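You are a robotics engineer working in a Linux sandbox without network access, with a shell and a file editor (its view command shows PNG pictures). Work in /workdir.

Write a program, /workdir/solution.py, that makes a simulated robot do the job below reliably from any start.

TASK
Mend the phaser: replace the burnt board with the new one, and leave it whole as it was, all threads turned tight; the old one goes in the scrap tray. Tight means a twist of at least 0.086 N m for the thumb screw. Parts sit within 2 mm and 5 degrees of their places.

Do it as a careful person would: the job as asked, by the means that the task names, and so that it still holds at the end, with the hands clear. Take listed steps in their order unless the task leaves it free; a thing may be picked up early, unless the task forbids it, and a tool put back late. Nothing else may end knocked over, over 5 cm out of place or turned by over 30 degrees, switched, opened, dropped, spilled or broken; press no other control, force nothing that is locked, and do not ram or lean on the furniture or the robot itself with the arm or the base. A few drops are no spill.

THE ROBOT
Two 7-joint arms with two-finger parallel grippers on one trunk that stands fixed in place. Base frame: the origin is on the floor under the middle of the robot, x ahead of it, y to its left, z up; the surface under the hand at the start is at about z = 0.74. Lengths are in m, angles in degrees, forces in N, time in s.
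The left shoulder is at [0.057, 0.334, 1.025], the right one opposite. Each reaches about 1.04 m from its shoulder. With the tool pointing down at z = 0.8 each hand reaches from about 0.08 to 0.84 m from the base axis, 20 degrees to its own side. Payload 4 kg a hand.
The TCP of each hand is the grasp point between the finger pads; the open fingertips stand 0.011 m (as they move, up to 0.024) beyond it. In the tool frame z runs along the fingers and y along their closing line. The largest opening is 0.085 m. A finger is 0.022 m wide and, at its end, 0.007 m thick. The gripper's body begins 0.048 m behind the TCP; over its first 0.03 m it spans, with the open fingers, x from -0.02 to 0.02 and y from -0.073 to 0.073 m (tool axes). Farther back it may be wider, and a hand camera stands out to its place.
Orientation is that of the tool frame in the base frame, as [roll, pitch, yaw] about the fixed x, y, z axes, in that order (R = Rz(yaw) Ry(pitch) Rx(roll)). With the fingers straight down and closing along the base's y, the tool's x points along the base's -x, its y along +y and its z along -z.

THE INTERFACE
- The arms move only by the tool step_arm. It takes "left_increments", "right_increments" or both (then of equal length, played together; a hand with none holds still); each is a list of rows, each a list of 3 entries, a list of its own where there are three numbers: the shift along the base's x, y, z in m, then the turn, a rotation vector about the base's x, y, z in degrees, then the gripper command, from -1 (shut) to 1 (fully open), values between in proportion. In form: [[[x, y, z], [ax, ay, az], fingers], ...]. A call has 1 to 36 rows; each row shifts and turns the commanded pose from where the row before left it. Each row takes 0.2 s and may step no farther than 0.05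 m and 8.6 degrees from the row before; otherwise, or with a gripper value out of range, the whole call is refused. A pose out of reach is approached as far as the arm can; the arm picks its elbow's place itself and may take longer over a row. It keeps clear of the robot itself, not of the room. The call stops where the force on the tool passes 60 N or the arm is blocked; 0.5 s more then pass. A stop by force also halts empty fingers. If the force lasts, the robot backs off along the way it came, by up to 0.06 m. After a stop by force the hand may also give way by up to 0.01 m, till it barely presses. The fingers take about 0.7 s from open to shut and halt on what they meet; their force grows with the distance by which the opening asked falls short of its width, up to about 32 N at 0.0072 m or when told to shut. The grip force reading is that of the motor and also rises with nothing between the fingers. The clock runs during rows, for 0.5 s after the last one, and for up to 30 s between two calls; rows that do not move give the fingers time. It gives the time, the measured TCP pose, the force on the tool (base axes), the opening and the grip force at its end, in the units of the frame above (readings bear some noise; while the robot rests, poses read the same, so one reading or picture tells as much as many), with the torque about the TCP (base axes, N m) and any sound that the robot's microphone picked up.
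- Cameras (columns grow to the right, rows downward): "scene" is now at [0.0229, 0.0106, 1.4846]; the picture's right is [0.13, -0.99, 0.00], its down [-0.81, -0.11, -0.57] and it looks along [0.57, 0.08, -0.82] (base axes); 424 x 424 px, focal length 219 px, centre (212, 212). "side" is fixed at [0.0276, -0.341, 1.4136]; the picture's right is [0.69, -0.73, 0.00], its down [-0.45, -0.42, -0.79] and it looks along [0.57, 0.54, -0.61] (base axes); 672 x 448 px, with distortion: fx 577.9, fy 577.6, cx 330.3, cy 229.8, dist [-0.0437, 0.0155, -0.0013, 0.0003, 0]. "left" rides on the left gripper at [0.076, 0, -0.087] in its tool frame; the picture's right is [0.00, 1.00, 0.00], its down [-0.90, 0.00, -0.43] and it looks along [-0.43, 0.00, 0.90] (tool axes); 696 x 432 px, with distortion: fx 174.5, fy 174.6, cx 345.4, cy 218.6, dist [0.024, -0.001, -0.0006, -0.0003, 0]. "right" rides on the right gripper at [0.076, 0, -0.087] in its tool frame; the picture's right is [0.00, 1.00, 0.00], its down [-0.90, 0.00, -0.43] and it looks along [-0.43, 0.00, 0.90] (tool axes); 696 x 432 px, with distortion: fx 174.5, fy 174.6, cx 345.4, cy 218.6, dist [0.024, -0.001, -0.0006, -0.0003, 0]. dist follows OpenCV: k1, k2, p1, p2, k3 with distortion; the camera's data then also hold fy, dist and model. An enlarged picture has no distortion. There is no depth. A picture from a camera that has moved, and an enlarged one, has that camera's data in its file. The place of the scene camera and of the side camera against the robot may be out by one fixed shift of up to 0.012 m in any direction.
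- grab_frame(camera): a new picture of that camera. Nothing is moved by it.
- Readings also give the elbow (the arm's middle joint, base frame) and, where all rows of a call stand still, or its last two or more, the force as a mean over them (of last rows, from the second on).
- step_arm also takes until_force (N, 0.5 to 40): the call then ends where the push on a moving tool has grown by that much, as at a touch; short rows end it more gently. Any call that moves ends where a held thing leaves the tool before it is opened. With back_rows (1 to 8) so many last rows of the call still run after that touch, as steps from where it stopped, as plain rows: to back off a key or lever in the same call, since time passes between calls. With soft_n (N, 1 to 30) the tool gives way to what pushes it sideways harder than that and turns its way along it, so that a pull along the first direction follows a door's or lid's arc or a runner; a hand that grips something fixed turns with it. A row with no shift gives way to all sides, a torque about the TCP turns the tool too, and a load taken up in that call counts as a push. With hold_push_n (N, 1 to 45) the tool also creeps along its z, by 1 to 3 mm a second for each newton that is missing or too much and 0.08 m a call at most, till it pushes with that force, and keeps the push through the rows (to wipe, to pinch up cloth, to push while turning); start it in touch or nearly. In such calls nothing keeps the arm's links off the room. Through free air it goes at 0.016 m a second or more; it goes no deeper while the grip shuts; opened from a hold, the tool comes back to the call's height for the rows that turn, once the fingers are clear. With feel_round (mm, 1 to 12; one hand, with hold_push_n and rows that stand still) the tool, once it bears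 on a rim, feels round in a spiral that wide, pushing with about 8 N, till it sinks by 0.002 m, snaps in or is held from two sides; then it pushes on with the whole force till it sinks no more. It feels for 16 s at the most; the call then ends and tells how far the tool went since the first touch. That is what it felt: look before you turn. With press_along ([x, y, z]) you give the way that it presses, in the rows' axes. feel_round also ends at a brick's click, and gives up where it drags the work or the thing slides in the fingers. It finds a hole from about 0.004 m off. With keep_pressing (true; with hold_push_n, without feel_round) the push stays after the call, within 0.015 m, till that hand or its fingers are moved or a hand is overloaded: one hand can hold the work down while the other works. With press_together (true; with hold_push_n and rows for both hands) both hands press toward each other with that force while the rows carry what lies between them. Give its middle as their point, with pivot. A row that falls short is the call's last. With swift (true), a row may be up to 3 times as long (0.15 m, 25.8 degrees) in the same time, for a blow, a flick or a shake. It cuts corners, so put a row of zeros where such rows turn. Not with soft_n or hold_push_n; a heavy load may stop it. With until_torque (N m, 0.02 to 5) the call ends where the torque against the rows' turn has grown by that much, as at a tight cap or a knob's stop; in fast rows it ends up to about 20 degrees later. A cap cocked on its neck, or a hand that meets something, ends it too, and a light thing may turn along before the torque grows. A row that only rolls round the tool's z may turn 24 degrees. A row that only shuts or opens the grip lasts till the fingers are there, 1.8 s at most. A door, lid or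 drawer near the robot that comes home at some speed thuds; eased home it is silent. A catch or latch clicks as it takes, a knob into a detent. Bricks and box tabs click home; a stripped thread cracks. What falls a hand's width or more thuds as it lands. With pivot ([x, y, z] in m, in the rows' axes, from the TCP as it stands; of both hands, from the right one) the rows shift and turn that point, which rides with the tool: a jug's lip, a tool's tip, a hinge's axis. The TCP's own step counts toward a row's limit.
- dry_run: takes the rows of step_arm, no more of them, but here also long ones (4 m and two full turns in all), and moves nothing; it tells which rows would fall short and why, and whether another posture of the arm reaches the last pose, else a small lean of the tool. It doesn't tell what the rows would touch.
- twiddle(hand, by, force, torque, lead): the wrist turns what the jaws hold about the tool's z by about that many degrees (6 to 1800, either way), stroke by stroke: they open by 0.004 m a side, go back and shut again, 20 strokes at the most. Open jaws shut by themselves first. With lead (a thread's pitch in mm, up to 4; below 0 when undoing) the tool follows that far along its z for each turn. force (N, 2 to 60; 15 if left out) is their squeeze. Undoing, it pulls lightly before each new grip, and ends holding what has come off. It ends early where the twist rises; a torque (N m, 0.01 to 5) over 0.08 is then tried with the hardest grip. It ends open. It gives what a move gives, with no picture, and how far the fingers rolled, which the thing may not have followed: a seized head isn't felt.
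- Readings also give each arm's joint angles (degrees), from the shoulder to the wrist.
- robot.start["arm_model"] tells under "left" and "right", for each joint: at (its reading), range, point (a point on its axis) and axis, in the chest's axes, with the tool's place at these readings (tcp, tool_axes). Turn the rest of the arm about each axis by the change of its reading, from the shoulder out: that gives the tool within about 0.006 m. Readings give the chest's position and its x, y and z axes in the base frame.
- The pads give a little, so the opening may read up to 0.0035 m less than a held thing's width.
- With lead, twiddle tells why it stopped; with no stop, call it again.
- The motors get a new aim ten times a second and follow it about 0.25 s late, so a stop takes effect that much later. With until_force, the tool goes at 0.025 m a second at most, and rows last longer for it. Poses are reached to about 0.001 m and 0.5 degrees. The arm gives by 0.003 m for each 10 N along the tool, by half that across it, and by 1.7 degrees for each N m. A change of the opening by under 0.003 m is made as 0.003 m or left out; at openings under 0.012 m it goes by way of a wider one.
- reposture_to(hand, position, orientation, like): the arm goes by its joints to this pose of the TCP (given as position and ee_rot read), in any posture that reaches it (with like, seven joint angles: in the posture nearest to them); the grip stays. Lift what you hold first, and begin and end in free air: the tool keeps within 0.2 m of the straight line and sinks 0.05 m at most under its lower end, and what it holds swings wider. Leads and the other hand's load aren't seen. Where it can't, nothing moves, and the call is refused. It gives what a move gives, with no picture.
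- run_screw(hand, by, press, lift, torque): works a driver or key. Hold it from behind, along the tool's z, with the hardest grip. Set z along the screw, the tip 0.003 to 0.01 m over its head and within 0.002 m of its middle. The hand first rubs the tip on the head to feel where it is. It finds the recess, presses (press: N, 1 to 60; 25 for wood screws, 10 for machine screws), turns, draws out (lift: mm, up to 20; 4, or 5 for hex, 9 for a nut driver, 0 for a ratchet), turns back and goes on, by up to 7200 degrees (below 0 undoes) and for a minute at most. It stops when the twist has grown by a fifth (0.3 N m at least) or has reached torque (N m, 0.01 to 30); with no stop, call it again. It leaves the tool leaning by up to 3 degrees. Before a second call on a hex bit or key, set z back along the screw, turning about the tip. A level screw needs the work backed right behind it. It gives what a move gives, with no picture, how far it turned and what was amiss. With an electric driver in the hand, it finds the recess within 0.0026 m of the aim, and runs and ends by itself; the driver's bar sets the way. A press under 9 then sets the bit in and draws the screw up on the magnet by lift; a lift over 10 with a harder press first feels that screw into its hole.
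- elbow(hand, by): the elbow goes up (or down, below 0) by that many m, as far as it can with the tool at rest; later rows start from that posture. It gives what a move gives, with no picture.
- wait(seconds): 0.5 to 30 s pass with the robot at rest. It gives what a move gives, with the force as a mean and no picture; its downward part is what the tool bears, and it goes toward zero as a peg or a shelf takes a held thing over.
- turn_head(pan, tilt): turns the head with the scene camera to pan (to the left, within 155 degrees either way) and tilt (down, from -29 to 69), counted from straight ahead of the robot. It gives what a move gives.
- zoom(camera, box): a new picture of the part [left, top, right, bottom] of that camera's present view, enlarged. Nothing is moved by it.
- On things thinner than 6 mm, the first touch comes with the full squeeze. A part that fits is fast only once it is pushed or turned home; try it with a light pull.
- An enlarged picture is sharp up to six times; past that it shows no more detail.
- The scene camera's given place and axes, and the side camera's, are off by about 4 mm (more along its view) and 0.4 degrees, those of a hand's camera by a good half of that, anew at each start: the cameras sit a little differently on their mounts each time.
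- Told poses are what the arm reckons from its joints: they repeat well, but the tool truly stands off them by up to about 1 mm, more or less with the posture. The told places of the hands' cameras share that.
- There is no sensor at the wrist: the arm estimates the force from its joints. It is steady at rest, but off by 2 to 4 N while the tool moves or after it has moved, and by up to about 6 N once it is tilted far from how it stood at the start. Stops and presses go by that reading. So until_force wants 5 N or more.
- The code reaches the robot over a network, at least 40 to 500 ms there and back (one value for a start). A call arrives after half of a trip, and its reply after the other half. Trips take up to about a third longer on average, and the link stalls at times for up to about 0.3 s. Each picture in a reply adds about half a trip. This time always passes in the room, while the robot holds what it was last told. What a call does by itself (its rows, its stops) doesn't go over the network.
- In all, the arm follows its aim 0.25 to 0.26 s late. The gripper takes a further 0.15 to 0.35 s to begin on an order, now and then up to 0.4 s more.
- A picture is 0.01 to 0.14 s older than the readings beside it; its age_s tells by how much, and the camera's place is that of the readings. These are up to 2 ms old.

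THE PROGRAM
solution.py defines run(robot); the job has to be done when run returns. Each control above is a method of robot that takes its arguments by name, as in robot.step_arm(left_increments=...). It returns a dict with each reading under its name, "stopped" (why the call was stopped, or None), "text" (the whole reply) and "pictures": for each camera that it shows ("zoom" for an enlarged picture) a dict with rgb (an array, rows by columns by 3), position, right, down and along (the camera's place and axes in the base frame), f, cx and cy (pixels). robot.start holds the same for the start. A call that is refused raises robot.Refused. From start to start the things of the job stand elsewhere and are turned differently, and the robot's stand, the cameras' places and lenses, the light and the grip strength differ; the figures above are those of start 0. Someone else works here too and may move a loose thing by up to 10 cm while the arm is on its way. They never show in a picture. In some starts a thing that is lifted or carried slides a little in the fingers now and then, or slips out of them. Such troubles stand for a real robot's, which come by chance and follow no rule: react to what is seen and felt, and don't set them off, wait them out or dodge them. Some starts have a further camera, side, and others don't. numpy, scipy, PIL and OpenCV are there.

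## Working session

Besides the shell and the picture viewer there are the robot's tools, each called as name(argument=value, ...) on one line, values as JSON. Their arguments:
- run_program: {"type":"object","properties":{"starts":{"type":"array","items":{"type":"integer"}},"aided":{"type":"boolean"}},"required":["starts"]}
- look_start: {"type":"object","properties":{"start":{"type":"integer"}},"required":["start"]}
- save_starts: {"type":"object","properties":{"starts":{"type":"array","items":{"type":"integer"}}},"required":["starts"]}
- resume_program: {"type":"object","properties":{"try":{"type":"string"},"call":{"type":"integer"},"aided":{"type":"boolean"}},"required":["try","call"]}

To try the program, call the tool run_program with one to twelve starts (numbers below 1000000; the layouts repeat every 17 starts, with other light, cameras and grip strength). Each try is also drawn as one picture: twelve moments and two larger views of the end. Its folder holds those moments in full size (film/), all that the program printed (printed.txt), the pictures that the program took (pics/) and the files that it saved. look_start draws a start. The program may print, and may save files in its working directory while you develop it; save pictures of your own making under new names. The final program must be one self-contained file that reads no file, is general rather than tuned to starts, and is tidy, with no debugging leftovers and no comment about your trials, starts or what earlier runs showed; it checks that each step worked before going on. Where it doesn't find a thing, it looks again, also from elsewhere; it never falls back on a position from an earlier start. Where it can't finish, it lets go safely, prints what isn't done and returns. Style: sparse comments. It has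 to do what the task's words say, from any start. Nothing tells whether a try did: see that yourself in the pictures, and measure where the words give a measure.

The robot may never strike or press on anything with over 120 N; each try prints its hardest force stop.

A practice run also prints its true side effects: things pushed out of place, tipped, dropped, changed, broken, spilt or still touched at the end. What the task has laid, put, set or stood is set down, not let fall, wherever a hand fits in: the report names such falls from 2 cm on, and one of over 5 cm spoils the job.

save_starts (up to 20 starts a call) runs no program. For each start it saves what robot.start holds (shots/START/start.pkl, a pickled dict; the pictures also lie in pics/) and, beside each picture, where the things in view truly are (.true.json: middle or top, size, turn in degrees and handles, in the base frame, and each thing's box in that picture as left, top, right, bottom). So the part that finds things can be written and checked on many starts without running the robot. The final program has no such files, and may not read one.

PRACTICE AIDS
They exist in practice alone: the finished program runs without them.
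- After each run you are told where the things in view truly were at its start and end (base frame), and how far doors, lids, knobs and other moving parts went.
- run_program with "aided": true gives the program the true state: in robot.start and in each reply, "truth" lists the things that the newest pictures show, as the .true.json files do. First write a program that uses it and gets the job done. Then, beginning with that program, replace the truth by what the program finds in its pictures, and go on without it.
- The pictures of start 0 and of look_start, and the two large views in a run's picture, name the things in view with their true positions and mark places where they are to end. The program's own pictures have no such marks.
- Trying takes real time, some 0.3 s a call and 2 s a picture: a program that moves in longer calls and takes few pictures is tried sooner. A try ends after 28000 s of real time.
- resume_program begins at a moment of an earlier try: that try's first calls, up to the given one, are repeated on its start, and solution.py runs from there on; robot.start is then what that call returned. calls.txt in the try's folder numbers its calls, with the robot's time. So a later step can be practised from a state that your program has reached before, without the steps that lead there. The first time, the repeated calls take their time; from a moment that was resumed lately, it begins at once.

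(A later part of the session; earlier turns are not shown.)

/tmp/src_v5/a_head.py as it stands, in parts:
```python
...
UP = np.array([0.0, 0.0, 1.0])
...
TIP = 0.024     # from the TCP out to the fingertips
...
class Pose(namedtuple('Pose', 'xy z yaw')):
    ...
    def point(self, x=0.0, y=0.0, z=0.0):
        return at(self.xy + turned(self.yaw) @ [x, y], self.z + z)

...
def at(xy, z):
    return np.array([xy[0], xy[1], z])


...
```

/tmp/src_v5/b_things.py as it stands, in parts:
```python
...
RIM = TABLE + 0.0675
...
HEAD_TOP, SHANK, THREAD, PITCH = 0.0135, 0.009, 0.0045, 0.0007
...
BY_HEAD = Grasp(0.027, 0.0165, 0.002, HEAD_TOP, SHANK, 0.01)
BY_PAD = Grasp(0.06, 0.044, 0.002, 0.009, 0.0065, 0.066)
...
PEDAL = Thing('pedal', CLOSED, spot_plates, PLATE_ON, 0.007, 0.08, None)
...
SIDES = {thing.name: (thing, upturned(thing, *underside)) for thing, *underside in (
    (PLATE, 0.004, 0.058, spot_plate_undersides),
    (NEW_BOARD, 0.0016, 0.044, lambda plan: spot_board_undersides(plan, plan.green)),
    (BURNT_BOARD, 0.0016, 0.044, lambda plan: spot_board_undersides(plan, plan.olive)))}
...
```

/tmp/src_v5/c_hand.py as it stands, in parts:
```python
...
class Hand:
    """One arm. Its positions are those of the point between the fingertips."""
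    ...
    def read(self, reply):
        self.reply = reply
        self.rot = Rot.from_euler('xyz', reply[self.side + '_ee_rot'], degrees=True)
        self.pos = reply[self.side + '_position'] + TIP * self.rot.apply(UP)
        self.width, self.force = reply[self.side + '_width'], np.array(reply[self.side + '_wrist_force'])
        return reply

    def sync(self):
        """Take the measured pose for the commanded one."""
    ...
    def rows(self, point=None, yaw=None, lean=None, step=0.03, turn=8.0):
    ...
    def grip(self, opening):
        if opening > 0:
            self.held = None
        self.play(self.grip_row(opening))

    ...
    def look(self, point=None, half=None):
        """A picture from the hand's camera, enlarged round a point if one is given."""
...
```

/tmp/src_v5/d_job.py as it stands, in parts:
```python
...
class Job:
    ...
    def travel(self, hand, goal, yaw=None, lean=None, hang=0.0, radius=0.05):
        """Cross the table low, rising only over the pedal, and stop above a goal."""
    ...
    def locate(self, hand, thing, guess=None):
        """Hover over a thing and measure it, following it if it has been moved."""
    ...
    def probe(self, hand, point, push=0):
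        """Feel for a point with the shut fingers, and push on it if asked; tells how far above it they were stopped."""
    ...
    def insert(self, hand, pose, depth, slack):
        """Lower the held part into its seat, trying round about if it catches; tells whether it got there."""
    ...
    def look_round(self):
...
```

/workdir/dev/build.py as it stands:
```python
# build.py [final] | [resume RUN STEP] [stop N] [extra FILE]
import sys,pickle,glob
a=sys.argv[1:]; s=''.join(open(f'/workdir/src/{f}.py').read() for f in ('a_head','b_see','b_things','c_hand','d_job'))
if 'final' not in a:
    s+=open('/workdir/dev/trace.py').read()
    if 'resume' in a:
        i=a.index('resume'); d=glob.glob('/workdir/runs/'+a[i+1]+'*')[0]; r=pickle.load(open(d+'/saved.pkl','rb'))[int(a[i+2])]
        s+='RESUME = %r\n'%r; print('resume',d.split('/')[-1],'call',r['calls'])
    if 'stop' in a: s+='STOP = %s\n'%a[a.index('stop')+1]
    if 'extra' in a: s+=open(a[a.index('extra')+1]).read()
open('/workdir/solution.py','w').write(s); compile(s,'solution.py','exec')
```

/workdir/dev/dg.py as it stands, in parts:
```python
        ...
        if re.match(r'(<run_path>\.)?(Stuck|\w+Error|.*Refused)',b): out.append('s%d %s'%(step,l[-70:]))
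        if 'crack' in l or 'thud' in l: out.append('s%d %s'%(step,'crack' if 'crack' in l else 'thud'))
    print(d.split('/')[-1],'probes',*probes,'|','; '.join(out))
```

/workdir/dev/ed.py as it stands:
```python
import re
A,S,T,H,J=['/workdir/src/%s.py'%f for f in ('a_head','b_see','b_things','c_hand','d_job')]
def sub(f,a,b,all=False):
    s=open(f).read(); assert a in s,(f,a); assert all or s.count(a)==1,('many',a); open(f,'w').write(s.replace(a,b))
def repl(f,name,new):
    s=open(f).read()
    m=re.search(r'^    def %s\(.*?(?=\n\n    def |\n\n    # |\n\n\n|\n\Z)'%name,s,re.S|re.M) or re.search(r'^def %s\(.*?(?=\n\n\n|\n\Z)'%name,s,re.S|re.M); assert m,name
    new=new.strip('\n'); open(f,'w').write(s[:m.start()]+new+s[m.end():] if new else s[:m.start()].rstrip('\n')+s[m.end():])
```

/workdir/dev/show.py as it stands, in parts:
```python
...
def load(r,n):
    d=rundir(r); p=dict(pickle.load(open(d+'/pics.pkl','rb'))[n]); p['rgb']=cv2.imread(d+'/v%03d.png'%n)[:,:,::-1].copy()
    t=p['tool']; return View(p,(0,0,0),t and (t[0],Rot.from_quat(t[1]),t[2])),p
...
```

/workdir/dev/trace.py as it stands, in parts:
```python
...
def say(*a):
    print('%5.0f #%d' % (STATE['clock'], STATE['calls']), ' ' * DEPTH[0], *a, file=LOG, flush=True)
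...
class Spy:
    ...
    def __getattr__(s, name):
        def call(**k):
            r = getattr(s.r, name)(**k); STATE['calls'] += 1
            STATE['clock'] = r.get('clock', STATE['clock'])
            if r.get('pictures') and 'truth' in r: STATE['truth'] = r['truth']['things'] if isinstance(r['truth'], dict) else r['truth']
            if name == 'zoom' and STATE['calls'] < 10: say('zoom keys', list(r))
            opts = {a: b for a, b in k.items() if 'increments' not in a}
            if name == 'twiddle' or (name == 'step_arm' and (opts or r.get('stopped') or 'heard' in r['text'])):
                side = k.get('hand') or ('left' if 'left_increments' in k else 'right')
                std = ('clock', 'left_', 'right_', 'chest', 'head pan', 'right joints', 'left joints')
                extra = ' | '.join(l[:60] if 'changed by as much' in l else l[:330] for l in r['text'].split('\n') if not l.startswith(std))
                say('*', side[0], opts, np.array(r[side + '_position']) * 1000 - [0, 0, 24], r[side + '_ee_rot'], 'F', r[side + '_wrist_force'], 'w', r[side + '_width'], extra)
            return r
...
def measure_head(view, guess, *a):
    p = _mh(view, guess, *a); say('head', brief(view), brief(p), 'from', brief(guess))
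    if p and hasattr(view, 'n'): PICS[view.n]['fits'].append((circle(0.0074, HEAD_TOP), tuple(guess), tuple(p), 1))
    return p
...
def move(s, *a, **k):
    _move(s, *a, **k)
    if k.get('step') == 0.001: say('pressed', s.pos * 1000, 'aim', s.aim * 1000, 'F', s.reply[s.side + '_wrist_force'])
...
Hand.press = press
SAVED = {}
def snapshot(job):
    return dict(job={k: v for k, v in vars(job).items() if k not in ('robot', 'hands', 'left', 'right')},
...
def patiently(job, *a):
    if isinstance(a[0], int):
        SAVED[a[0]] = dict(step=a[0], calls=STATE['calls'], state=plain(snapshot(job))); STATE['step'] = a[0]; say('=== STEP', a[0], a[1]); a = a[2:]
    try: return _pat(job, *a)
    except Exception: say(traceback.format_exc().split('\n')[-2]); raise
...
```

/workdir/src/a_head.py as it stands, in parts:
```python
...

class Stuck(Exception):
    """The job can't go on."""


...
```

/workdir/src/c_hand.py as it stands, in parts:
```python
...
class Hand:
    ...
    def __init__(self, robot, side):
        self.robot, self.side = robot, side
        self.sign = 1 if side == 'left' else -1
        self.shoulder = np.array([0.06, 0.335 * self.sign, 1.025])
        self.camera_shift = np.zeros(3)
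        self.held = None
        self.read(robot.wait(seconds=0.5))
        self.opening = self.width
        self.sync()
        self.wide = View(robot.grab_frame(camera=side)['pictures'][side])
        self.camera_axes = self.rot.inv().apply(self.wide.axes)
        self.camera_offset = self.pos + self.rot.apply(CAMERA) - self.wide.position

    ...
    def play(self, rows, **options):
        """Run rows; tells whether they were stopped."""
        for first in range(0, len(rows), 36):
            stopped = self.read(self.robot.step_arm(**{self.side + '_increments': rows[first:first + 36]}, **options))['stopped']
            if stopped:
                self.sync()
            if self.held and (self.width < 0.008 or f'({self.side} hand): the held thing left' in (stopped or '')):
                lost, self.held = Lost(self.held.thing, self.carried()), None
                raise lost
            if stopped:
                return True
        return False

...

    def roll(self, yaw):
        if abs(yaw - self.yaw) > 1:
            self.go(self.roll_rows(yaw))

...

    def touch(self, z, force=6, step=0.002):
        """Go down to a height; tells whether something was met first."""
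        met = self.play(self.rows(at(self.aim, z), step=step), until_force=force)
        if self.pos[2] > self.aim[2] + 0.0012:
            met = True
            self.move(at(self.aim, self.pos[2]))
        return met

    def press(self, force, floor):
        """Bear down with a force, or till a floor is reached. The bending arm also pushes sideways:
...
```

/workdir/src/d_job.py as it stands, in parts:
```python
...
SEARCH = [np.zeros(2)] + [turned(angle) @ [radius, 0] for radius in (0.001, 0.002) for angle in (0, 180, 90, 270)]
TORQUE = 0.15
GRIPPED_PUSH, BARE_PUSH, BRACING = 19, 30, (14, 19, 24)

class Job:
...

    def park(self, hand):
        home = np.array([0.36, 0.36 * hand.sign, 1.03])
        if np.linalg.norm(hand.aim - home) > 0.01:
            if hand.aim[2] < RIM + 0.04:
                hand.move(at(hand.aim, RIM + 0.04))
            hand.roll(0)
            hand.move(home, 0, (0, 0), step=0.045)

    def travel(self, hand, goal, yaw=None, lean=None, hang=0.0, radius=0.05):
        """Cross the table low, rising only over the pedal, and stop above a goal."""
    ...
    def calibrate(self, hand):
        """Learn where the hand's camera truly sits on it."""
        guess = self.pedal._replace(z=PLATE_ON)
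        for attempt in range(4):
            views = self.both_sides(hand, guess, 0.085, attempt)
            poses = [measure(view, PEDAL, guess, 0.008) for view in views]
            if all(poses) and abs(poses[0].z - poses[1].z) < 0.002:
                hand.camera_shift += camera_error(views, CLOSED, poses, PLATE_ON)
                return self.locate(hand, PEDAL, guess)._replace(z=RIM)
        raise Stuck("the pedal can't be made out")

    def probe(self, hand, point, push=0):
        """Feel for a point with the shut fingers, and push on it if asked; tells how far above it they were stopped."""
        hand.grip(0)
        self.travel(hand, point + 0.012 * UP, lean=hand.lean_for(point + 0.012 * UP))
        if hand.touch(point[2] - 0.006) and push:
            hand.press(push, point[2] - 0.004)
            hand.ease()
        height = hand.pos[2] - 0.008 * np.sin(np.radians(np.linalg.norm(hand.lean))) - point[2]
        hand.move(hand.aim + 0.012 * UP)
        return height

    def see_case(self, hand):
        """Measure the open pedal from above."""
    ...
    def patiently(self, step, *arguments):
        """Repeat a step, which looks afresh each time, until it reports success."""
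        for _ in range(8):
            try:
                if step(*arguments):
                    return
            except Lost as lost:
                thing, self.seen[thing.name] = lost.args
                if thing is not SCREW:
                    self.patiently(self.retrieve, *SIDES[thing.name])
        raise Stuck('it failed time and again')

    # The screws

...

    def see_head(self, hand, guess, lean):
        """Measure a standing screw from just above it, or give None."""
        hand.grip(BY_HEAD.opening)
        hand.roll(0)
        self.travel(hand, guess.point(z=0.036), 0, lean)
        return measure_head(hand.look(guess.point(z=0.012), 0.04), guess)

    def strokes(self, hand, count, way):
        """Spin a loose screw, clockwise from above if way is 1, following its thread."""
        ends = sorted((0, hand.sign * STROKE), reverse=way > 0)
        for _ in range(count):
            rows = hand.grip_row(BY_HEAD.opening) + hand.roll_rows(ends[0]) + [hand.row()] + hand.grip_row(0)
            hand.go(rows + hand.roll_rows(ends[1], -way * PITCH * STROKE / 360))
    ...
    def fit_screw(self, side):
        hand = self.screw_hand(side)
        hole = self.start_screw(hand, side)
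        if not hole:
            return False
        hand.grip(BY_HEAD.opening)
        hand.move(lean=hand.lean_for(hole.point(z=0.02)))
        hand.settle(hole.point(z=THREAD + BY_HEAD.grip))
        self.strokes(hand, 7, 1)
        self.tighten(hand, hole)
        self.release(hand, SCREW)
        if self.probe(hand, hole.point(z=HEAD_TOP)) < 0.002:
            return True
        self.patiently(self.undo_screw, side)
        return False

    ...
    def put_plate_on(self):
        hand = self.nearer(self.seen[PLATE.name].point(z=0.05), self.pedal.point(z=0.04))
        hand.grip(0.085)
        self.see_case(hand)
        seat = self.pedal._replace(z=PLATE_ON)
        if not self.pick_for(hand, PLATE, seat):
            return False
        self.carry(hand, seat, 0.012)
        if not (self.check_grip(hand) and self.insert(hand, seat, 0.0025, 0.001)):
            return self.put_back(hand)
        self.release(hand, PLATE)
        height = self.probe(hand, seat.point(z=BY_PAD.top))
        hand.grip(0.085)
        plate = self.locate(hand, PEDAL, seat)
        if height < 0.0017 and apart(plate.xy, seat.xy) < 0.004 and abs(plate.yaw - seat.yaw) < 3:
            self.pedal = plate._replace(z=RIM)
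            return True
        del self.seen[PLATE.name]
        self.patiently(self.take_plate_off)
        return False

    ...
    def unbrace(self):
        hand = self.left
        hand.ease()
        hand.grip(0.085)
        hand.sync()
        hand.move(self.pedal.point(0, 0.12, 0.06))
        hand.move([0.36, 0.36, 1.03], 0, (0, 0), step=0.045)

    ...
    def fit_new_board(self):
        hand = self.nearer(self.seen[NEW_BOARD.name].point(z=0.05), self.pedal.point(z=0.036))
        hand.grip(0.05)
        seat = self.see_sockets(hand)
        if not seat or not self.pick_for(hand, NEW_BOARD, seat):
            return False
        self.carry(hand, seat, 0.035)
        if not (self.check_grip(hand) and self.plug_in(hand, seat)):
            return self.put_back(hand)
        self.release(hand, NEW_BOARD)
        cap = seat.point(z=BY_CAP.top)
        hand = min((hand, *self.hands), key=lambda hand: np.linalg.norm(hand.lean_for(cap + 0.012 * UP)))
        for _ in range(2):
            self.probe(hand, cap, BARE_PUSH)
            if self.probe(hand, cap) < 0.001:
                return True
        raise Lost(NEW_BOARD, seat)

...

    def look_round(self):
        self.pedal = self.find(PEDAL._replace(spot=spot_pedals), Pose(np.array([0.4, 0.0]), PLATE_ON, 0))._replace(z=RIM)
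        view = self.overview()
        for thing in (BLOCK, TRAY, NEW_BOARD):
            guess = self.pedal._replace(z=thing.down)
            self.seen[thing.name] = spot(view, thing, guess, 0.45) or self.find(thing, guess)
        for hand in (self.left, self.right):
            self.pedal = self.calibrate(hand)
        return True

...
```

View /workdir/runs/066_start81/film.png

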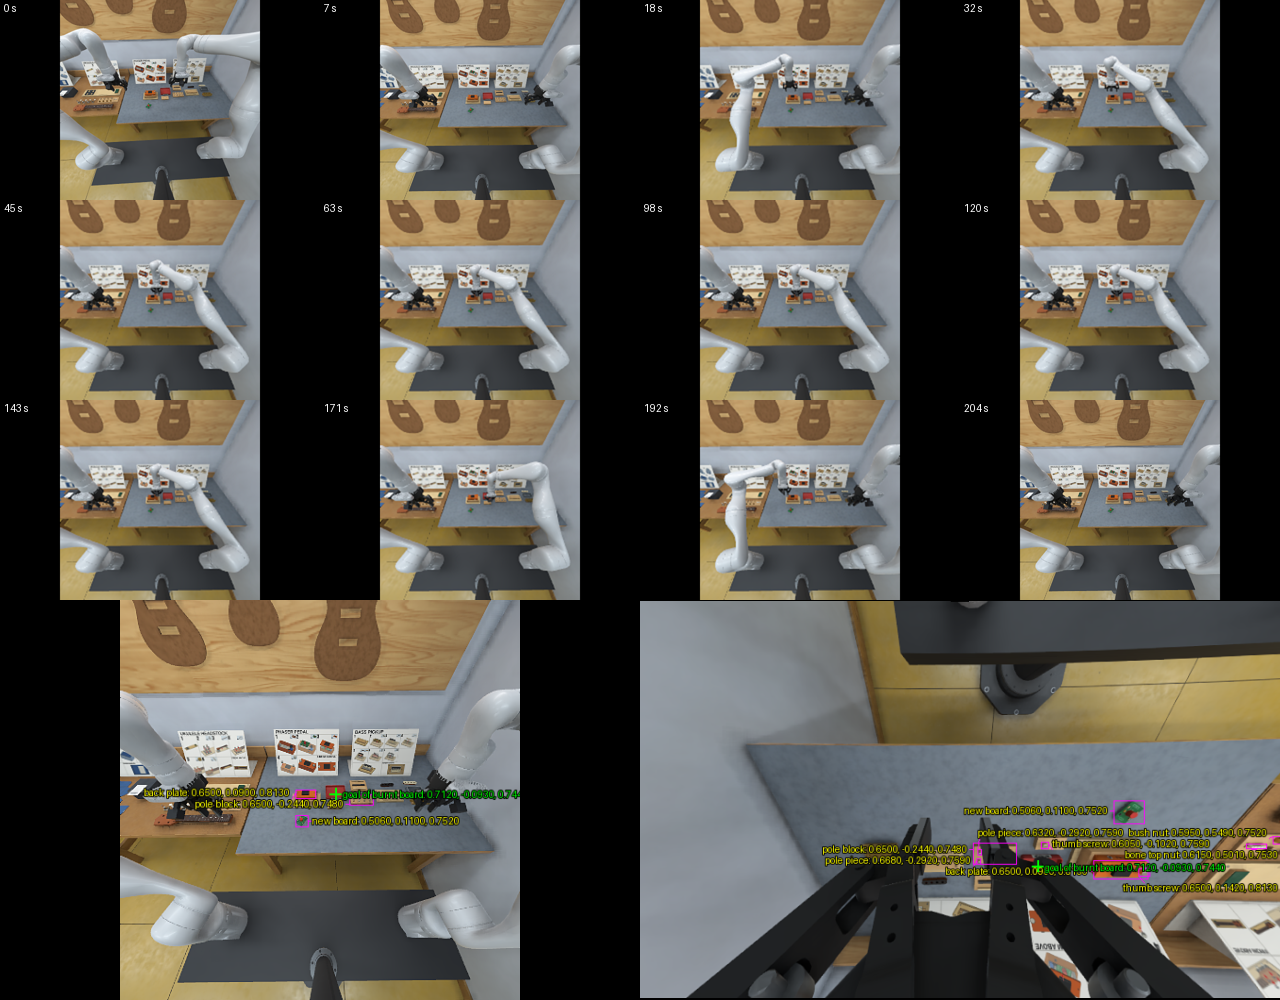

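```bash
cd /workdir; cat > /tmp/xj.py <<'EOF'
_play = Hand.play
def play(s, rows, **k):
    if s.side == 'left': say('start', s.pos * 1000, s.reply['left_joint angles'], len(rows), s.robot.dry_run(left_increments=rows[:36])['text'][:600])
    r = _play(s, rows, **k)
    std = ('clock', 'left_', 'right_', 'chest', 'head pan', 'right joints', 'left joints')
    extra = ' | '.join(l[:400] for l in s.reply['text'].split('\n') if not l.startswith(std))
    say('go', s.side[0], s.pos * 1000, 'miss', (s.pos - s.aim) * 1000, 'J', [round(x) for x in s.reply[s.side + '_joint angles']], extra)
    return r
Hand.play = play
EOF
python dev/build.py stop 1 extra /tmp/xj.py
```

```text
(no output)
```

run_program(starts=[81], aided=true)

```text
start 81: the program ran to its end; ended at 47 s after 40 calls; force stops 0; side effects: none; picture: runs/067_start81/film.png
truly, at the start (base frame, m): back plate middle [0.65, 0.09, 0.813], turned -90.0 degrees; new board middle [0.506, 0.11, 0.752], turned -31.0 degrees; thumb screw middle [0.65, 0.143, 0.813], turned -90.0 degrees; thumb screw middle [0.65, 0.038, 0.813], turned -90.0 degrees; scrap top [0.712, -0.093, 0.744], turned -90.0 degrees; pole piece middle [0.632, -0.196, 0.759], turned -90.0 degrees; pole piece middle [0.632, -0.228, 0.759], turned -90.0 degrees; screw block middle [0.605, -0.08, 0.749], turned -90.0 degrees; pole piece middle [0.632, -0.26, 0.759], turned -90.0 degrees; pole piece middle [0.668, -0.196, 0.759], turned -90.0 degrees; pole piece middle [0.668, -0.228, 0.759], turned -90.0 degrees; pole piece middle [0.632, -0.292, 0.759], turned -90.0 degrees; pole block middle [0.65, -0.244, 0.748], turned -90.0 degrees; pole piece middle [0.668, -0.26, 0.759], turned -90.0 degrees; pole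 piece middle [0.668, -0.292, 0.759], turned -90.0 degrees; scrap tray middle [0.712, -0.093, 0.751], turned -90.0 degrees
truly, at the end (base frame, m): back plate middle [0.65, 0.09, 0.813], turned -90.0 degrees; new board middle [0.506, 0.11, 0.752], turned -31.0 degrees; thumb screw middle [0.65, 0.143, 0.813], turned -90.0 degrees; thumb screw middle [0.65, 0.038, 0.813], turned -90.0 degrees; scrap top [0.712, -0.093, 0.744], turned -90.0 degrees; pole piece middle [0.632, -0.292, 0.759], turned -90.0 degrees; pole piece middle [0.632, -0.26, 0.759], turned -90.0 degrees; pole piece middle [0.632, -0.228, 0.759], turned -90.0 degrees; bone top nut middle [0.615, 0.501, 0.753], turned 0.0 degrees; pole piece middle [0.668, -0.292, 0.759], turned -90.0 degrees; pole piece middle [0.632, -0.196, 0.759], turned -90.0 degrees; bush nut middle [0.595, 0.549, 0.752], turned -39.0 degrees; pole block middle [0.65, -0.244, 0.748], turned -90.0 degrees; pole piece middle [0.668, -0.26, 0.759], turned -90.0 degrees; pole piece middle [0.668, -0.228, 0.759], turned -90.0 degrees
ran through at 47 s
```

```bash
cd /workdir; grep -E " go | start " runs/067*/log.txt | head -12 | cut -c1-600
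```

```text
    5 #5    go r [ 359.9 -360.2 1029.6] miss [-0.1 -0.2 -0.4] J [-83, 9, -85, 104, 10, 75, 175] 
    5 #6    start [ 460.4  288.3 1036.3] [132.6, -41.7, 83.3, 90.5, 41.4, 94.0, 132.0] 4 every row is in reach
    6 #7    go l [ 359.8  359.9 1030.1] miss [-0.2 -0.1  0.1] J [107, -42, 64, 107, 37, 93, 133] 
    9 #14     start [ 359.8  359.9 1030.1] [106.8, -42.2, 64.4, 107.0, 37.4, 93.3, 132.8] 1 every row is in reach
   10 #15     go l [ 359.8  359.8 1030.1] miss [-0.2 -0.2  0.1] J [107, -42, 64, 107, 37, 93, 133] 
   10 #16     start [ 359.8  359.8 1030.1] [106.9, -42.2, 64.5, 106.9, 37.3, 93.4, 132.9] 14 left hand would fall short: row 13 (row 13: joint 1 at its end (1 is at the shoulder); short by 0.022 m and 0.0 degrees; another posture of the arm reaches the last pose)
   14 #17     go l [637.   99.5 893.7] miss [-14.2  15.2   7.2] J [175, -69, 96, 57, 69, 97, 127] left hand out of reach, approached as far as the arm can: row 13 (row 13: joint 1 at its end (1 is at the shoulder); short by 0.022 m and 0.0 degrees)
   14 #18     start [637.   99.5 893.7] [175.4, -68.7, 95.8, 56.9, 68.9, 96.8, 127.4] 9 every row is in reach
   18 #19     go l [637.4 101.9 894.1] miss [-13.8  17.6   7.6] J [175, -68, 98, 57, 67, 96, -52] 
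   18 #21     start [637.4 101.9 894.1] [175.2, -67.7, 98.0, 57.0, 67.0, 95.6, -52.5] 9 every row is in reach
   22 #22     go l [636.9  99.4 894.6] miss [-14.3  15.1   8.1] J [175, -72, 88, 57, 75, 101, 125] 
   22 #24     start [636.9  99.4 894.6] [175.2, -71.9, 88.3, 57.4, 75.4, 100.6, 125.3] 2 every row is in reach
```

save_starts(starts=[81,64,47,1000,1001,1002,1003,1004,1005,1006,1007,1008,1009,1010,1011,1012,1013,1014,1015,1016])

```text
shots/81: start.pkl, pics/000_scene.true.json, pics/000_right.true.json, pics/000_left.true.json, pics/000_side.true.json
shots/64: start.pkl, pics/000_scene.true.json, pics/000_right.true.json, pics/000_left.true.json, pics/000_side.true.json
shots/47: start.pkl, pics/000_scene.true.json, pics/000_right.true.json, pics/000_left.true.json, pics/000_side.true.json
shots/1000: start.pkl, pics/000_scene.true.json, pics/000_right.true.json, pics/000_left.true.json, pics/000_side.true.json
shots/1001: start.pkl, pics/000_scene.true.json, pics/000_right.true.json, pics/000_left.true.json, pics/000_side.true.json
shots/1002: start.pkl, pics/000_scene.true.json, pics/000_right.true.json, pics/000_left.true.json, pics/000_side.true.json
shots/1003: start.pkl, pics/000_scene.true.json, pics/000_right.true.json, pics/000_left.true.json, pics/000_side.true.json
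shots/1004: start.pkl, pics/000_scene.true.json, pics/000_right.true.json, pics/000_left.true.json, pics/000_side.true.json
shots/1005: start.pkl, pics/000_scene.true.json, pics/000_right.true.json, pics/000_left.true.json, pics/000_side.true.json
shots/1006: start.pkl, pics/000_scene.true.json, pics/000_right.true.json, pics/000_left.true.json, pics/000_side.true.json
shots/1007: start.pkl, pics/000_scene.true.json, pics/000_right.true.json, pics/000_left.true.json, pics/000_side.true.json
shots/1008: start.pkl, pics/000_scene.true.json, pics/000_right.true.json, pics/000_left.true.json, pics/000_side.true.json
shots/1009: start.pkl, pics/000_scene.true.json, pics/000_right.true.json, pics/000_left.true.json, pics/000_side.true.json
shots/1010: start.pkl, pics/000_scene.true.json, pics/000_right.true.json, pics/000_left.true.json, pics/000_side.true.json
shots/1011: start.pkl, pics/000_scene.true.json, pics/000_right.true.json, pics/000_left.true.json, pics/000_side.true.json
shots/1012: start.pkl, pics/000_scene.true.json, pics/000_right.true.json, pics/000_left.true.json, pics/000_side.true.json
shots/1013: start.pkl, pics/000_scene.true.json, pics/000_right.true.json, pics/000_left.true.json, pics/000_side.true.json
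shots/1014: start.pkl, pics/000_scene.true.json, pics/000_right.true.json, pics/000_left.true.json, pics/000_side.true.json
shots/1015: start.pkl, pics/000_scene.true.json, pics/000_right.true.json, pics/000_left.true.json, pics/000_side.true.json
shots/1016: start.pkl, pics/000_scene.true.json, pics/000_right.true.json, pics/000_left.true.json, pics/000_side.true.json
```

```bash
cd /workdir; python - <<'EOF'
import pickle,glob,numpy as np
for p in sorted(glob.glob('/workdir/shots/*/start.pkl'),key=lambda p:int(p.split('/')[-2])):
    s=pickle.load(open(p,'rb')); n=int(p.split('/')[-2])
    if n%3==0 or n>=47 or s['left_joint angles'][1]<0 or s['right_joint angles'][1]<0: print(n,n%17,*[[round(x) for x in s[h+'_joint angles']] for h in ('left','right')],*[[round(x*100) for x in s[h+'_position']] for h in ('left','right')])
EOF
echo; grep -h settled runs/0{45,66}_*/log.txt | sed -e 's/.*J \[//' -e 's/\]//' | awk -F', ' '{if ($2<0 || $1>100 || $1<-100) print}' | head
```

```text
0 0 [-38, 34, -76, 89, 33, 83, 140] [-1, 31, -37, 75, 18, 80, 144] [47, 27, 103] [52, -15, 103]
3 3 [0, 13, -29, 82, 6, 86, 151] [-10, 18, -45, 88, 13, 80, 144] [42, 18, 111] [43, -17, 106]
6 6 [-22, 22, -48, 82, 16, 83, 155] [-12, 28, -46, 80, 20, 81, 147] [48, 26, 107] [50, -20, 104]
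9 9 [12, 22, -28, 79, 10, 82, 141] [-50, 36, -90, 91, 36, 89, 140] [45, 10, 107] [44, -31, 106]
12 12 [0, 30, -35, 74, 17, 81, 146] [-41, 32, -77, 90, 32, 83, 142] [52, 16, 103] [46, -28, 104]
15 15 [-10, 19, -48, 85, 14, 82, 142] [-15, 31, -53, 80, 25, 81, 142] [43, 16, 107] [51, -20, 103]
47 13 [-26, 20, -45, 90, 14, 76, 159] [5, 22, -34, 83, 12, 79, 140] [46, 28, 104] [44, -12, 105]
64 13 [-43, 30, -79, 84, 30, 90, 145] [-4, 30, -41, 76, 20, 80, 144] [46, 29, 108] [52, -17, 103]
81 13 [133, -42, 83, 90, 41, 94, 132] [-4, 31, -41, 77, 20, 79, 143] [46, 29, 106] [52, -16, 102]
1000 14 [4, 20, -35, 82, 12, 81, 141] [-14, 32, -51, 81, 25, 79, 142] [44, 13, 106] [51, -19, 102]
1001 15 [0, 16, -32, 81, 8, 86, 148] [-27, 17, -63, 84, 15, 88, 144] [43, 16, 110] [41, -20, 111]
1002 16 [-4, 18, -41, 85, 12, 81, 143] [-28, 30, -65, 83, 28, 83, 143] [43, 15, 107] [49, -24, 105]
1003 0 [-9, 4, -25, 89, 2, 87, 164] [10, 20, -28, 79, 9, 83, 143] [39, 25, 112] [44, -12, 108]
1004 1 [-20, 20, -62, 82, 18, 88, 139] [-16, 16, -50, 83, 12, 87, 146] [42, 18, 111] [42, -19, 111]
1005 2 [6, 33, -32, 71, 17, 81, 144] [-47, 29, -82, 84, 29, 92, 147] [53, 12, 102] [45, -31, 110]
1006 3 [3, 11, -23, 81, 4, 88, 154] [4, 18, -34, 76, 10, 89, 144] [42, 19, 112] [44, -14, 111]
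1007 4 [13, 21, -26, 77, 9, 84, 142] [-15, 15, -48, 86, 11, 84, 147] [45, 11, 108] [42, -19, 109]
1008 5 [-4, 18, -40, 86, 12, 80, 143] [-12, 17, -48, 84, 13, 84, 144] [43, 16, 106] [43, -17, 109]
1009 6 [1, 9, -21, 90, 3, 82, 158] [-5, 31, -42, 78, 20, 79, 144] [41, 21, 109] [52, -17, 102]
1010 7 [-6, 27, -37, 79, 16, 80, 150] [-41, 18, -77, 87, 17, 89, 144] [51, 19, 104] [40, -23, 111]
1011 8 [21, 24, -20, 70, 8, 88, 140] [-51, 31, -87, 86, 31, 92, 146] [45, 7, 109] [44, -32, 109]
1012 9 [13, 18, -22, 77, 7, 86, 145] [-45, 34, -85, 87, 34, 89, 141] [44, 12, 110] [46, -30, 107]
1013 10 [13, 21, -25, 80, 9, 80, 142] [-40, 34, -82, 84, 34, 91, 140] [45, 10, 106] [47, -28, 107]
1014 11 [-8, 30, -44, 78, 21, 80, 144] [-35, 29, -71, 83, 27, 87, 145] [51, 18, 103] [47, -27, 107]
1015 12 [2, 31, -34, 74, 17, 81, 145] [-43, 32, -81, 88, 32, 87, 142] [52, 15, 103] [46, -29, 106]
1016 13 [-8, 14, -39, 87, 9, 82, 149] [18, 21, -19, 78, 7, 82, 143] [42, 18, 108] [45, -10, 106]
```

```bash
cd /workdir; for d in runs/*_start*; do [ -f $d/log.txt ] || continue; grep -q DROP $d/log.txt && continue; x=$(awk '/=== STEP/{split($0,a,"STEP "); s=a[2]+0} /LOST/{if(!p) {sub(/.*LOST in /,""); printf "s%d %s; ", s, $0}; p=1; next} {p=0}' $d/log.txt); [ -n "$x" ] && echo "$(basename $d) $x" | cut -c1-260; done
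```

```text
022_start3 s5 set_down; 
022_start4 s5 set_down; 
024_start20 s5 set_down (R back plate <442.6 -14.0 802.9 y0.1>); 
025_start35 s5 fit_new_board (L new board <678.9 41.7 839.0 y41.4>); 
025_start37 s6 put_plate_on (R back plate <454.4 -5.7 788.2 y-0.2>); 
025_start42 s3 set_down (R back plate <429.1 -162.4 836.3 y0.1>); 
025_start47 s3 set_down (L back plate <648.5 259.9 819.1 y0.1>); 
037_start56 s3 set_down (back plate <503.9 -11.3 836.2 y0.2>); s6 put_plate_on (back plate <401.1 -10.5 799.1 y0.1>); 
037_start59 s5 fit_new_board (new board <425.2 -55.9 808.5 y-176.0>); 
045_start69 s3 set_down (back plate <495.3 -61.0 771.8 y-0.1>); s6 put_plate_on (back plate <517.6 -60.8 826.1 y-0.0>); s6 put_plate_on (back plate <493.4 -61.9 804.9 y-6.3>); 
045_start70 s3 set_down (back plate <500.2 -67.4 836.5 y0.3>); 
050_start68 s3 unplug (burnt board <550.6 55.7 806.0 y0.1>); 
066_start79 s3 set_down (back plate <406.1 -67.5 753.5 y0.0>); 
066_start80 s3 set_down (back plate <441.4 -62.6 777.5 y0.4>); 
```

```bash
cd /workdir; python - <<'EOF'
import sys; sys.path.insert(0,'/workdir/dev')
from ed import *
sub(A,'''

class Stuck(''','''POSTURE = np.array([-70, 25, -90, 105, 25, 85, 155])  # joint angles at rest, with the elbow up and out


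class Stuck(''')
sub(H,'''        self.camera_shift = np.zeros(3)
''','''        self.home = np.array([0.36, 0.36 * self.sign, 1.03])
        self.camera_shift = np.zeros(3)
''')
sub(H,'''            if stopped:
                self.sync()
''','''            if stopped or 'out of reach' in self.reply['text']:
                self.sync()
''')
sub(H,'''    def roll(self, yaw):''','''    def untwist(self):
        """If the arm has wound itself toward its joints' ends, take it home by its joints."""
        if np.abs(self.reply[self.side + '_joint angles'] - POSTURE).max() > 100:
            with suppress(self.robot.Refused):
                self.read(self.robot.reposture_to(hand=self.side, position=(self.home + TIP * UP).tolist(),
                                                  orientation=[180, 0, 180], like=POSTURE.tolist()))
                self.sync()

    def roll(self, yaw):''')
repl(J,'park','''
    def park(self, hand):
        if np.linalg.norm(hand.aim - hand.home) > 0.01:
            if hand.aim[2] < RIM + 0.04:
                hand.move(at(hand.aim, RIM + 0.04))
            hand.roll(0)
            hand.move(hand.home, 0, (0, 0), step=0.045)
        hand.untwist()
''')
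sub(J,'hand.move([0.36, 0.36, 1.03], 0, (0, 0), step=0.045)','hand.move(hand.home, 0, (0, 0), step=0.045)')
sub(J,'''    def look_round(self):
''','''    def look_round(self):
        for hand in self.hands:
            hand.untwist()
''')
sub(J,'''                    self.patiently(self.retrieve, *SIDES[thing.name])
''','''                    self.patiently(self.retrieve, *SIDES[thing.name])
            for hand in self.hands:
                self.park(hand)
''')
repl(J,'see_head','''
    def see_head(self, hand, guess, lean):
        """Measure a standing screw from just above it, or give None."""
        hand.grip(BY_HEAD.opening)
        hand.roll(0)
        for ahead, above in ((0, 0.036), (0.008, 0.04), (0.004, 0.05)):
            self.travel(hand, guess.point(ahead, 0, above), 0, lean)
            screw = measure_head(hand.look(guess.point(z=0.012), 0.04), guess)
            if screw:
                return screw
        return None
''')
sub('/workdir/dev/trace.py','''            if name == 'twiddle' or (name == 'step_arm' and (opts or r.get('stopped') or 'heard' in r['text'])):''','''            if name in ('twiddle', 'reposture_to') or (name == 'step_arm' and (opts or r.get('stopped') or 'heard' in r['text'] or 'reach' in r['text'])):''')
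sub('/workdir/dev/trace.py','''SAVED = {}
''','''_untwist = Hand.untwist
def untwist(s):
    j = [round(x) for x in s.reply[s.side + '_joint angles']]; _untwist(s); k = [round(x) for x in s.reply[s.side + '_joint angles']]
    if STATE.get(s.side) != k: say('home', s.side[0], j, *(['UNTWISTED', k] if k != j else []))
    STATE[s.side] = k
Hand.untwist = untwist
SAVED = {}
''')
sub('/workdir/dev/dg.py','''        if 'crack' in l''','''        if 'out of reach' in l: out.append('s%d SHORT %s'%(step,l[l.index('out of reach')+45:][:110]))
        if 'UNTWISTED' in l: out.append('s%d %s'%(step,b))
        if 'crack' in l''')
EOF
python dev/build.py
```

```text
(no output)
```

run_program(starts=[81])

```text
start 81: the program ran to its end; ended at 890 s after 338 calls; force stops 0; side effects: none; picture: runs/069_start81/film.png
truly, at the start (base frame, m): back plate middle [0.65, 0.09, 0.813], turned -90.0 degrees; new board middle [0.506, 0.11, 0.752], turned -31.0 degrees; thumb screw middle [0.65, 0.143, 0.813], turned -90.0 degrees; thumb screw middle [0.65, 0.038, 0.813], turned -90.0 degrees; scrap top [0.712, -0.093, 0.744], turned -90.0 degrees; pole piece middle [0.632, -0.196, 0.759], turned -90.0 degrees; pole piece middle [0.632, -0.228, 0.759], turned -90.0 degrees; screw block middle [0.605, -0.08, 0.749], turned -90.0 degrees; pole piece middle [0.632, -0.26, 0.759], turned -90.0 degrees; pole piece middle [0.668, -0.196, 0.759], turned -90.0 degrees; pole piece middle [0.668, -0.228, 0.759], turned -90.0 degrees; pole piece middle [0.632, -0.292, 0.759], turned -90.0 degrees; pole block middle [0.65, -0.244, 0.748], turned -90.0 degrees; pole piece middle [0.668, -0.26, 0.759], turned -90.0 degrees; pole piece middle [0.668, -0.292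, 0.759], turned -90.0 degrees; scrap tray middle [0.712, -0.093, 0.751], turned -90.0 degrees
truly, at the end (base frame, m): back plate middle [0.65, 0.09, 0.813], turned -90.0 degrees; new board middle [0.65, 0.104, 0.792], turned -90.0 degrees; thumb screw middle [0.649, 0.143, 0.813], turned 124.0 degrees; thumb screw middle [0.65, 0.038, 0.813], turned 45.0 degrees; burnt board middle [0.709, -0.092, 0.756], turned -90.0 degrees; scrap top [0.712, -0.093, 0.744], turned -90.0 degrees; pole piece middle [0.632, -0.292, 0.759], turned -90.0 degrees; pole piece middle [0.632, -0.26, 0.759], turned -90.0 degrees; bone top nut middle [0.615, 0.501, 0.753], turned 0.0 degrees; pole piece middle [0.632, -0.228, 0.759], turned -90.0 degrees; bush nut middle [0.595, 0.549, 0.752], turned -39.0 degrees; pole piece middle [0.668, -0.292, 0.759], turned -90.0 degrees; pole piece middle [0.632, -0.196, 0.759], turned -90.0 degrees; pole block middle [0.65, -0.244, 0.748], turned -90.0 degrees; pole piece middle [0.668, -0.26, 0.759], turned -90.0 degrees; bush washer middle [0.633, 0.549, 0.757], turned -90.0 degrees
ran through at 890 s
```

```bash
cd /workdir; python dev/dg.py 068; grep -E "home|like" runs/068*/log.txt | cut -c1-300
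```

```text
grep: runs/068*/log.txt: No such file or directory
```

```bash
cd /workdir; python dev/dg.py 069; grep -E "home|like" runs/069*/log.txt | cut -c1-330
```

```text
069_start81 probes 0.9 0.8 1.7 1.0 -0.2 | s0 home l [133, -42, 83, 90, 41, 94, 132] UNTWISTED [-78, 25, -99, 104, 25, 81, 154]; s5 slid [-1.8, 0.2, 0.0, -0.3]
    2 #4   home r [-4, 31, -41, 77, 20, 79, 143]
   12 #5   * l {'hand': 'left', 'position': [0.36, 0.36, 1.054], 'orientation': [180, 0, 180], 'like': [-70, 25, -90, 105, 25, 85, 155]} [ 360.2  359.8 1029.9] [179.7, 0.2, 179.8] F [-0.6, -0.9, 1.2] w 0.0852 
   12 #5   home l [133, -42, 83, 90, 41, 94, 132] UNTWISTED [-78, 25, -99, 104, 25, 81, 154]
   15 #6    home r [-83, 9, -85, 104, 9, 76, 175]
   34 #22     home l [-74, 34, -105, 104, 32, 87, 143]
  187 #62    home r [-83, 9, -86, 104, 10, 75, 175]
  326 #97    home l [-67, 45, -114, 104, 40, 96, 130]
  355 #116     home l [-69, 41, -111, 104, 38, 93, 134]
  391 #137    home l [-69, 41, -110, 104, 38, 92, 135]
  409 #149     home r [-84, 9, -87, 104, 10, 75, 175]
  696 #281     home l [-74, 32, -104, 104, 31, 86, 145]
  889 #337   home r [-78, 26, -99, 104, 25, 82, 154]
```

```bash
cd /workdir; python - <<'EOF'
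import glob,re,numpy as np
from scipy.spatial.transform import Rotation as Rot
for d in sorted(glob.glob('runs/045*')+glob.glob('runs/066*')+glob.glob('runs/069*')):
    L=open(d+'/log.txt').read().split('\n'); out=[]; mode=None
    for l in L:
        b=re.sub(r'^ *\d+ #\d+ +','',l)
        m=re.match(r'insert +(\w) <\S+ \S+ (\S+) \S+> (\S+) (\S+)',b)
        if m: mode=('I',m.group(1),float(m.group(2)),m.group(4))
        m=re.match(r'probe +(\w) \[\S+ \S+ (\S+)\]',b)
        if m: mode=('P',m.group(1),1000*float(m.group(2)),'')
        m=re.match(r"\* \w \{'until_force': 6\} \[(.*?)\] \[(.*?)\]",b)
        if m and mode:
            p=np.array(list(map(float,m.group(1).split())))+[0,0,24]; r=Rot.from_euler('xyz',eval(m.group(2)),degrees=True); a=r.apply([0,0,1]); z=(p+24*a)[2]
            lean=np.degrees(np.arccos(-a[2]))
            if mode[0]=='I': out.append('%s%s%+.1f'%({'0.001':'plate','0.0023':'scr','0.0045':'blk'}[mode[3]],mode[1],z-mode[2]-2))
            else: out.append('p%s%+.1f%s'%(mode[1],z-mode[2]-8*np.sin(np.radians(lean)),'/%.0f'%lean if lean>2 else ''))
        if b.startswith('->') : mode=None
    print(d[5:],*out)
EOF
```

```text
045_start62 blkR+0.0 blkR-1.1 pR-0.2 pR-0.2 plateR+0.5 pR+0.6 scrR+0.0 pR+0.2 scrR+0.6 pR+0.2
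045_start63 blkR+0.4 blkR-0.6 pL-0.6 pL-0.6 plateR+0.5 pR+0.8 scrR-0.4 pR-0.1 scrR+0.1 pR-0.1
045_start64 blkR-0.6 blkL-0.1 pL-0.7 pL-0.9 plateL+0.4 pL+0.1 scrL-0.2 pL-0.5 scrR-0.1 pR+0.2
045_start65 blkR-0.1 blkR-0.7 pR-1.1 pR-1.1 plateR+0.2 pR-0.5 scrR-0.1 pR-1.1 scrR+0.5 pR-0.9
045_start66 blkR-0.6 blkR-0.2 pL-0.6 pL-0.6 plateR+0.4 pR+0.1 scrR+0.4 pR-0.4 scrR+0.2 pR-0.3
045_start67 blkR-0.2 blkR-0.7 pR-0.6 pR-0.4 plateR-0.2 pR+0.4 scrR+0.0 pR-0.2 scrR-0.1 pR-0.0
045_start68 blkR-0.6 blkR-1.0 pL-0.9 pL-0.8 plateR+0.5 pR+0.4 scrR+0.3 pR-0.2 scrR-0.5 pR-0.1
045_start69 blkR-0.8 blkR-0.9 pL+0.1 pL-0.1 plateR+0.6 pR+0.3 scrR-0.3 pR-0.2 scrR-0.2 pR-0.1
045_start70 blkR+0.2 blkR-0.3 pR-0.5 pR-0.6 plateR+0.3 pR+0.4 scrR+0.0 pR-0.4 scrR+0.2 pR-0.2
045_start71 blkR-0.1 blkR-0.8 pL+0.4 pL+0.4 plateR+0.5 pR+0.1 scrR+0.6 pR-0.1 scrR-0.3 pR-0.1
045_start72 blkR-0.7 blkR-1.0 pR-0.7 pR-0.7 plateR+0.2 pR+0.2 scrR+0.2 pR-0.4 scrR+0.1 pR-0.2
045_start73 blkR-0.4 blkR-0.9 pR-0.3 pR-0.4 plateR+0.1 pR+0.4 scrR+0.1 pR-0.0 scrR+0.0 pR-0.1
066_start74 blkR-0.6 blkL+0.6 pR-0.1 pR+0.2 plateR-0.2 pR+0.8 scrL+0.0 pL+0.6 scrR+0.6 pR+0.3
066_start75 blkR-0.4 blkR-0.8 pR-0.4 pR-0.5 plateR+0.4 pR+0.3 scrR-0.2 pR-0.1 scrR+0.1 pR-0.0
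066_start76 blkR-0.1 blkR-0.3 pR-0.4 pR-0.4 plateR+0.4 pR+0.3 scrR-0.2 pR-0.1 scrR-0.1 pR-0.3
066_start77 blkR+0.1 blkR+0.3 pR-0.6 pR-0.7 plateR+0.2 pR+0.2 scrR+0.2 pR-0.3 scrR+0.0 pR-0.2
066_start78 blkR-0.2 blkR-0.8 pR-0.7 pR-0.7 plateR+0.5 pR-0.1 scrR+0.0 pR-0.5 scrR-0.3 pR-0.4
066_start79 blkR-0.2 blkR-0.4 pR+6.3 pR-0.7 plateR+0.2 pR-0.2 scrR+0.5 pR-0.7 scrR-0.3 pR-0.7
066_start80 blkR+0.0 blkR-0.4 pL-0.4 pL-0.4 plateR-0.9 pR+0.3 scrR+0.3 pR-0.1 scrR-0.2 pR-0.1
066_start81 blkR+0.0
066_start82 blkR+0.5 blkR-0.3 pR-1.4 pR-1.4 plateR-0.4 pR-0.5 scrR-0.8 pR-0.9 scrR+0.0 pR-1.2
066_start83 blkR-0.6 blkR-1.1 pL-0.7 pL-0.8 plateR+0.0 pR-0.1 scrR-0.4 pR-0.5 scrR-0.2 pR-0.4
066_start84 blkR+0.2 blkR-1.3 pR-0.6 pR-0.5 plateR+0.6 pR+0.3 scrR-0.4 pR-0.2 scrR-0.3 pR-0.4
066_start85 blkR-0.5 blkR+0.2 pL-0.7 pL-0.9 plateR-0.4 pR+0.7 scrR+0.3 pR-0.2 scrR-0.1 pR-0.2
069_start81 blkR-0.3 blkL-0.3 pL+0.9 pL+0.8 plateL+0.2 pL+1.7 scrL-0.6 pL+1.0 scrR-0.1 pR-0.2
```

```bash
cd /workdir; python - <<'EOF'
import sys; sys.path.insert(0,'/workdir/dev')
from ed import *
repl(H,'touch','''
    def touch(self, z, force=6, step=0.002):
        """Go down to a height; tells whether something was met first. One stop may be noise, so it takes two."""
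        met = all(self.play(self.rows(at(self.aim, z), step=step), until_force=force) for _ in range(2))
        if self.pos[2] > self.aim[2] + 0.0012:
            met = True
            self.move(at(self.aim, self.pos[2]))
        return met
''')
sub(H,'''        self.camera_shift = np.zeros(3)
''','''        self.camera_shift, self.height_error = np.zeros(3), 0.0
''')
sub(J,'''"""Learn where the hand's camera truly sits on it."""''','''"""Learn from the closed pedal where the hand's camera and fingertips truly are."""''')
sub(J,'''                return self.locate(hand, PEDAL, guess)._replace(z=RIM)
''','''                pedal = self.locate(hand, PEDAL, guess)
                hand.height_error = np.clip(self.probe(hand, pedal.point(z=BY_PAD.top)), -0.0025, 0.0025)
                return pedal._replace(z=RIM)
''')
sub(J,'''        return height

''','''        return height - hand.height_error

''')
sub(J,'hole.point(z=HEAD_TOP)) < 0.002','hole.point(z=HEAD_TOP)) < SEATED')
sub(J,'height < 0.0017','height < SEATED')
sub(J,'self.probe(hand, cap) < 0.001','self.probe(hand, cap) < SEATED')
sub(J,'TORQUE = 0.15\n','TORQUE, SEATED = 0.15, 0.001\n')
sub(J,'self.insert(hand, seat, 0.0025, 0.001)','self.insert(hand, seat, 0.0025, 0.0012)')
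sub('/workdir/dev/trace.py','''SAVED = {}
''','''_touch = Hand.touch
def touch(s, z, *a):
    r = _touch(s, z, *a)
    if sys._getframe(1).f_code.co_name == 'insert': say('over goal', s.held.thing.name[:4], '%.1f' % ((s.pos[2] - z - 0.005) * 1000))
    return r
Hand.touch = touch
SAVED = {}
''')
sub('/workdir/dev/dg.py','''        if 'UNTWISTED' in l''','''        if b.startswith('over goal back'): probes.append('(%s)'%b.split()[-1])
        if 'UNTWISTED' in l''')
EOF
python dev/build.py
```

```text
(no output)
```

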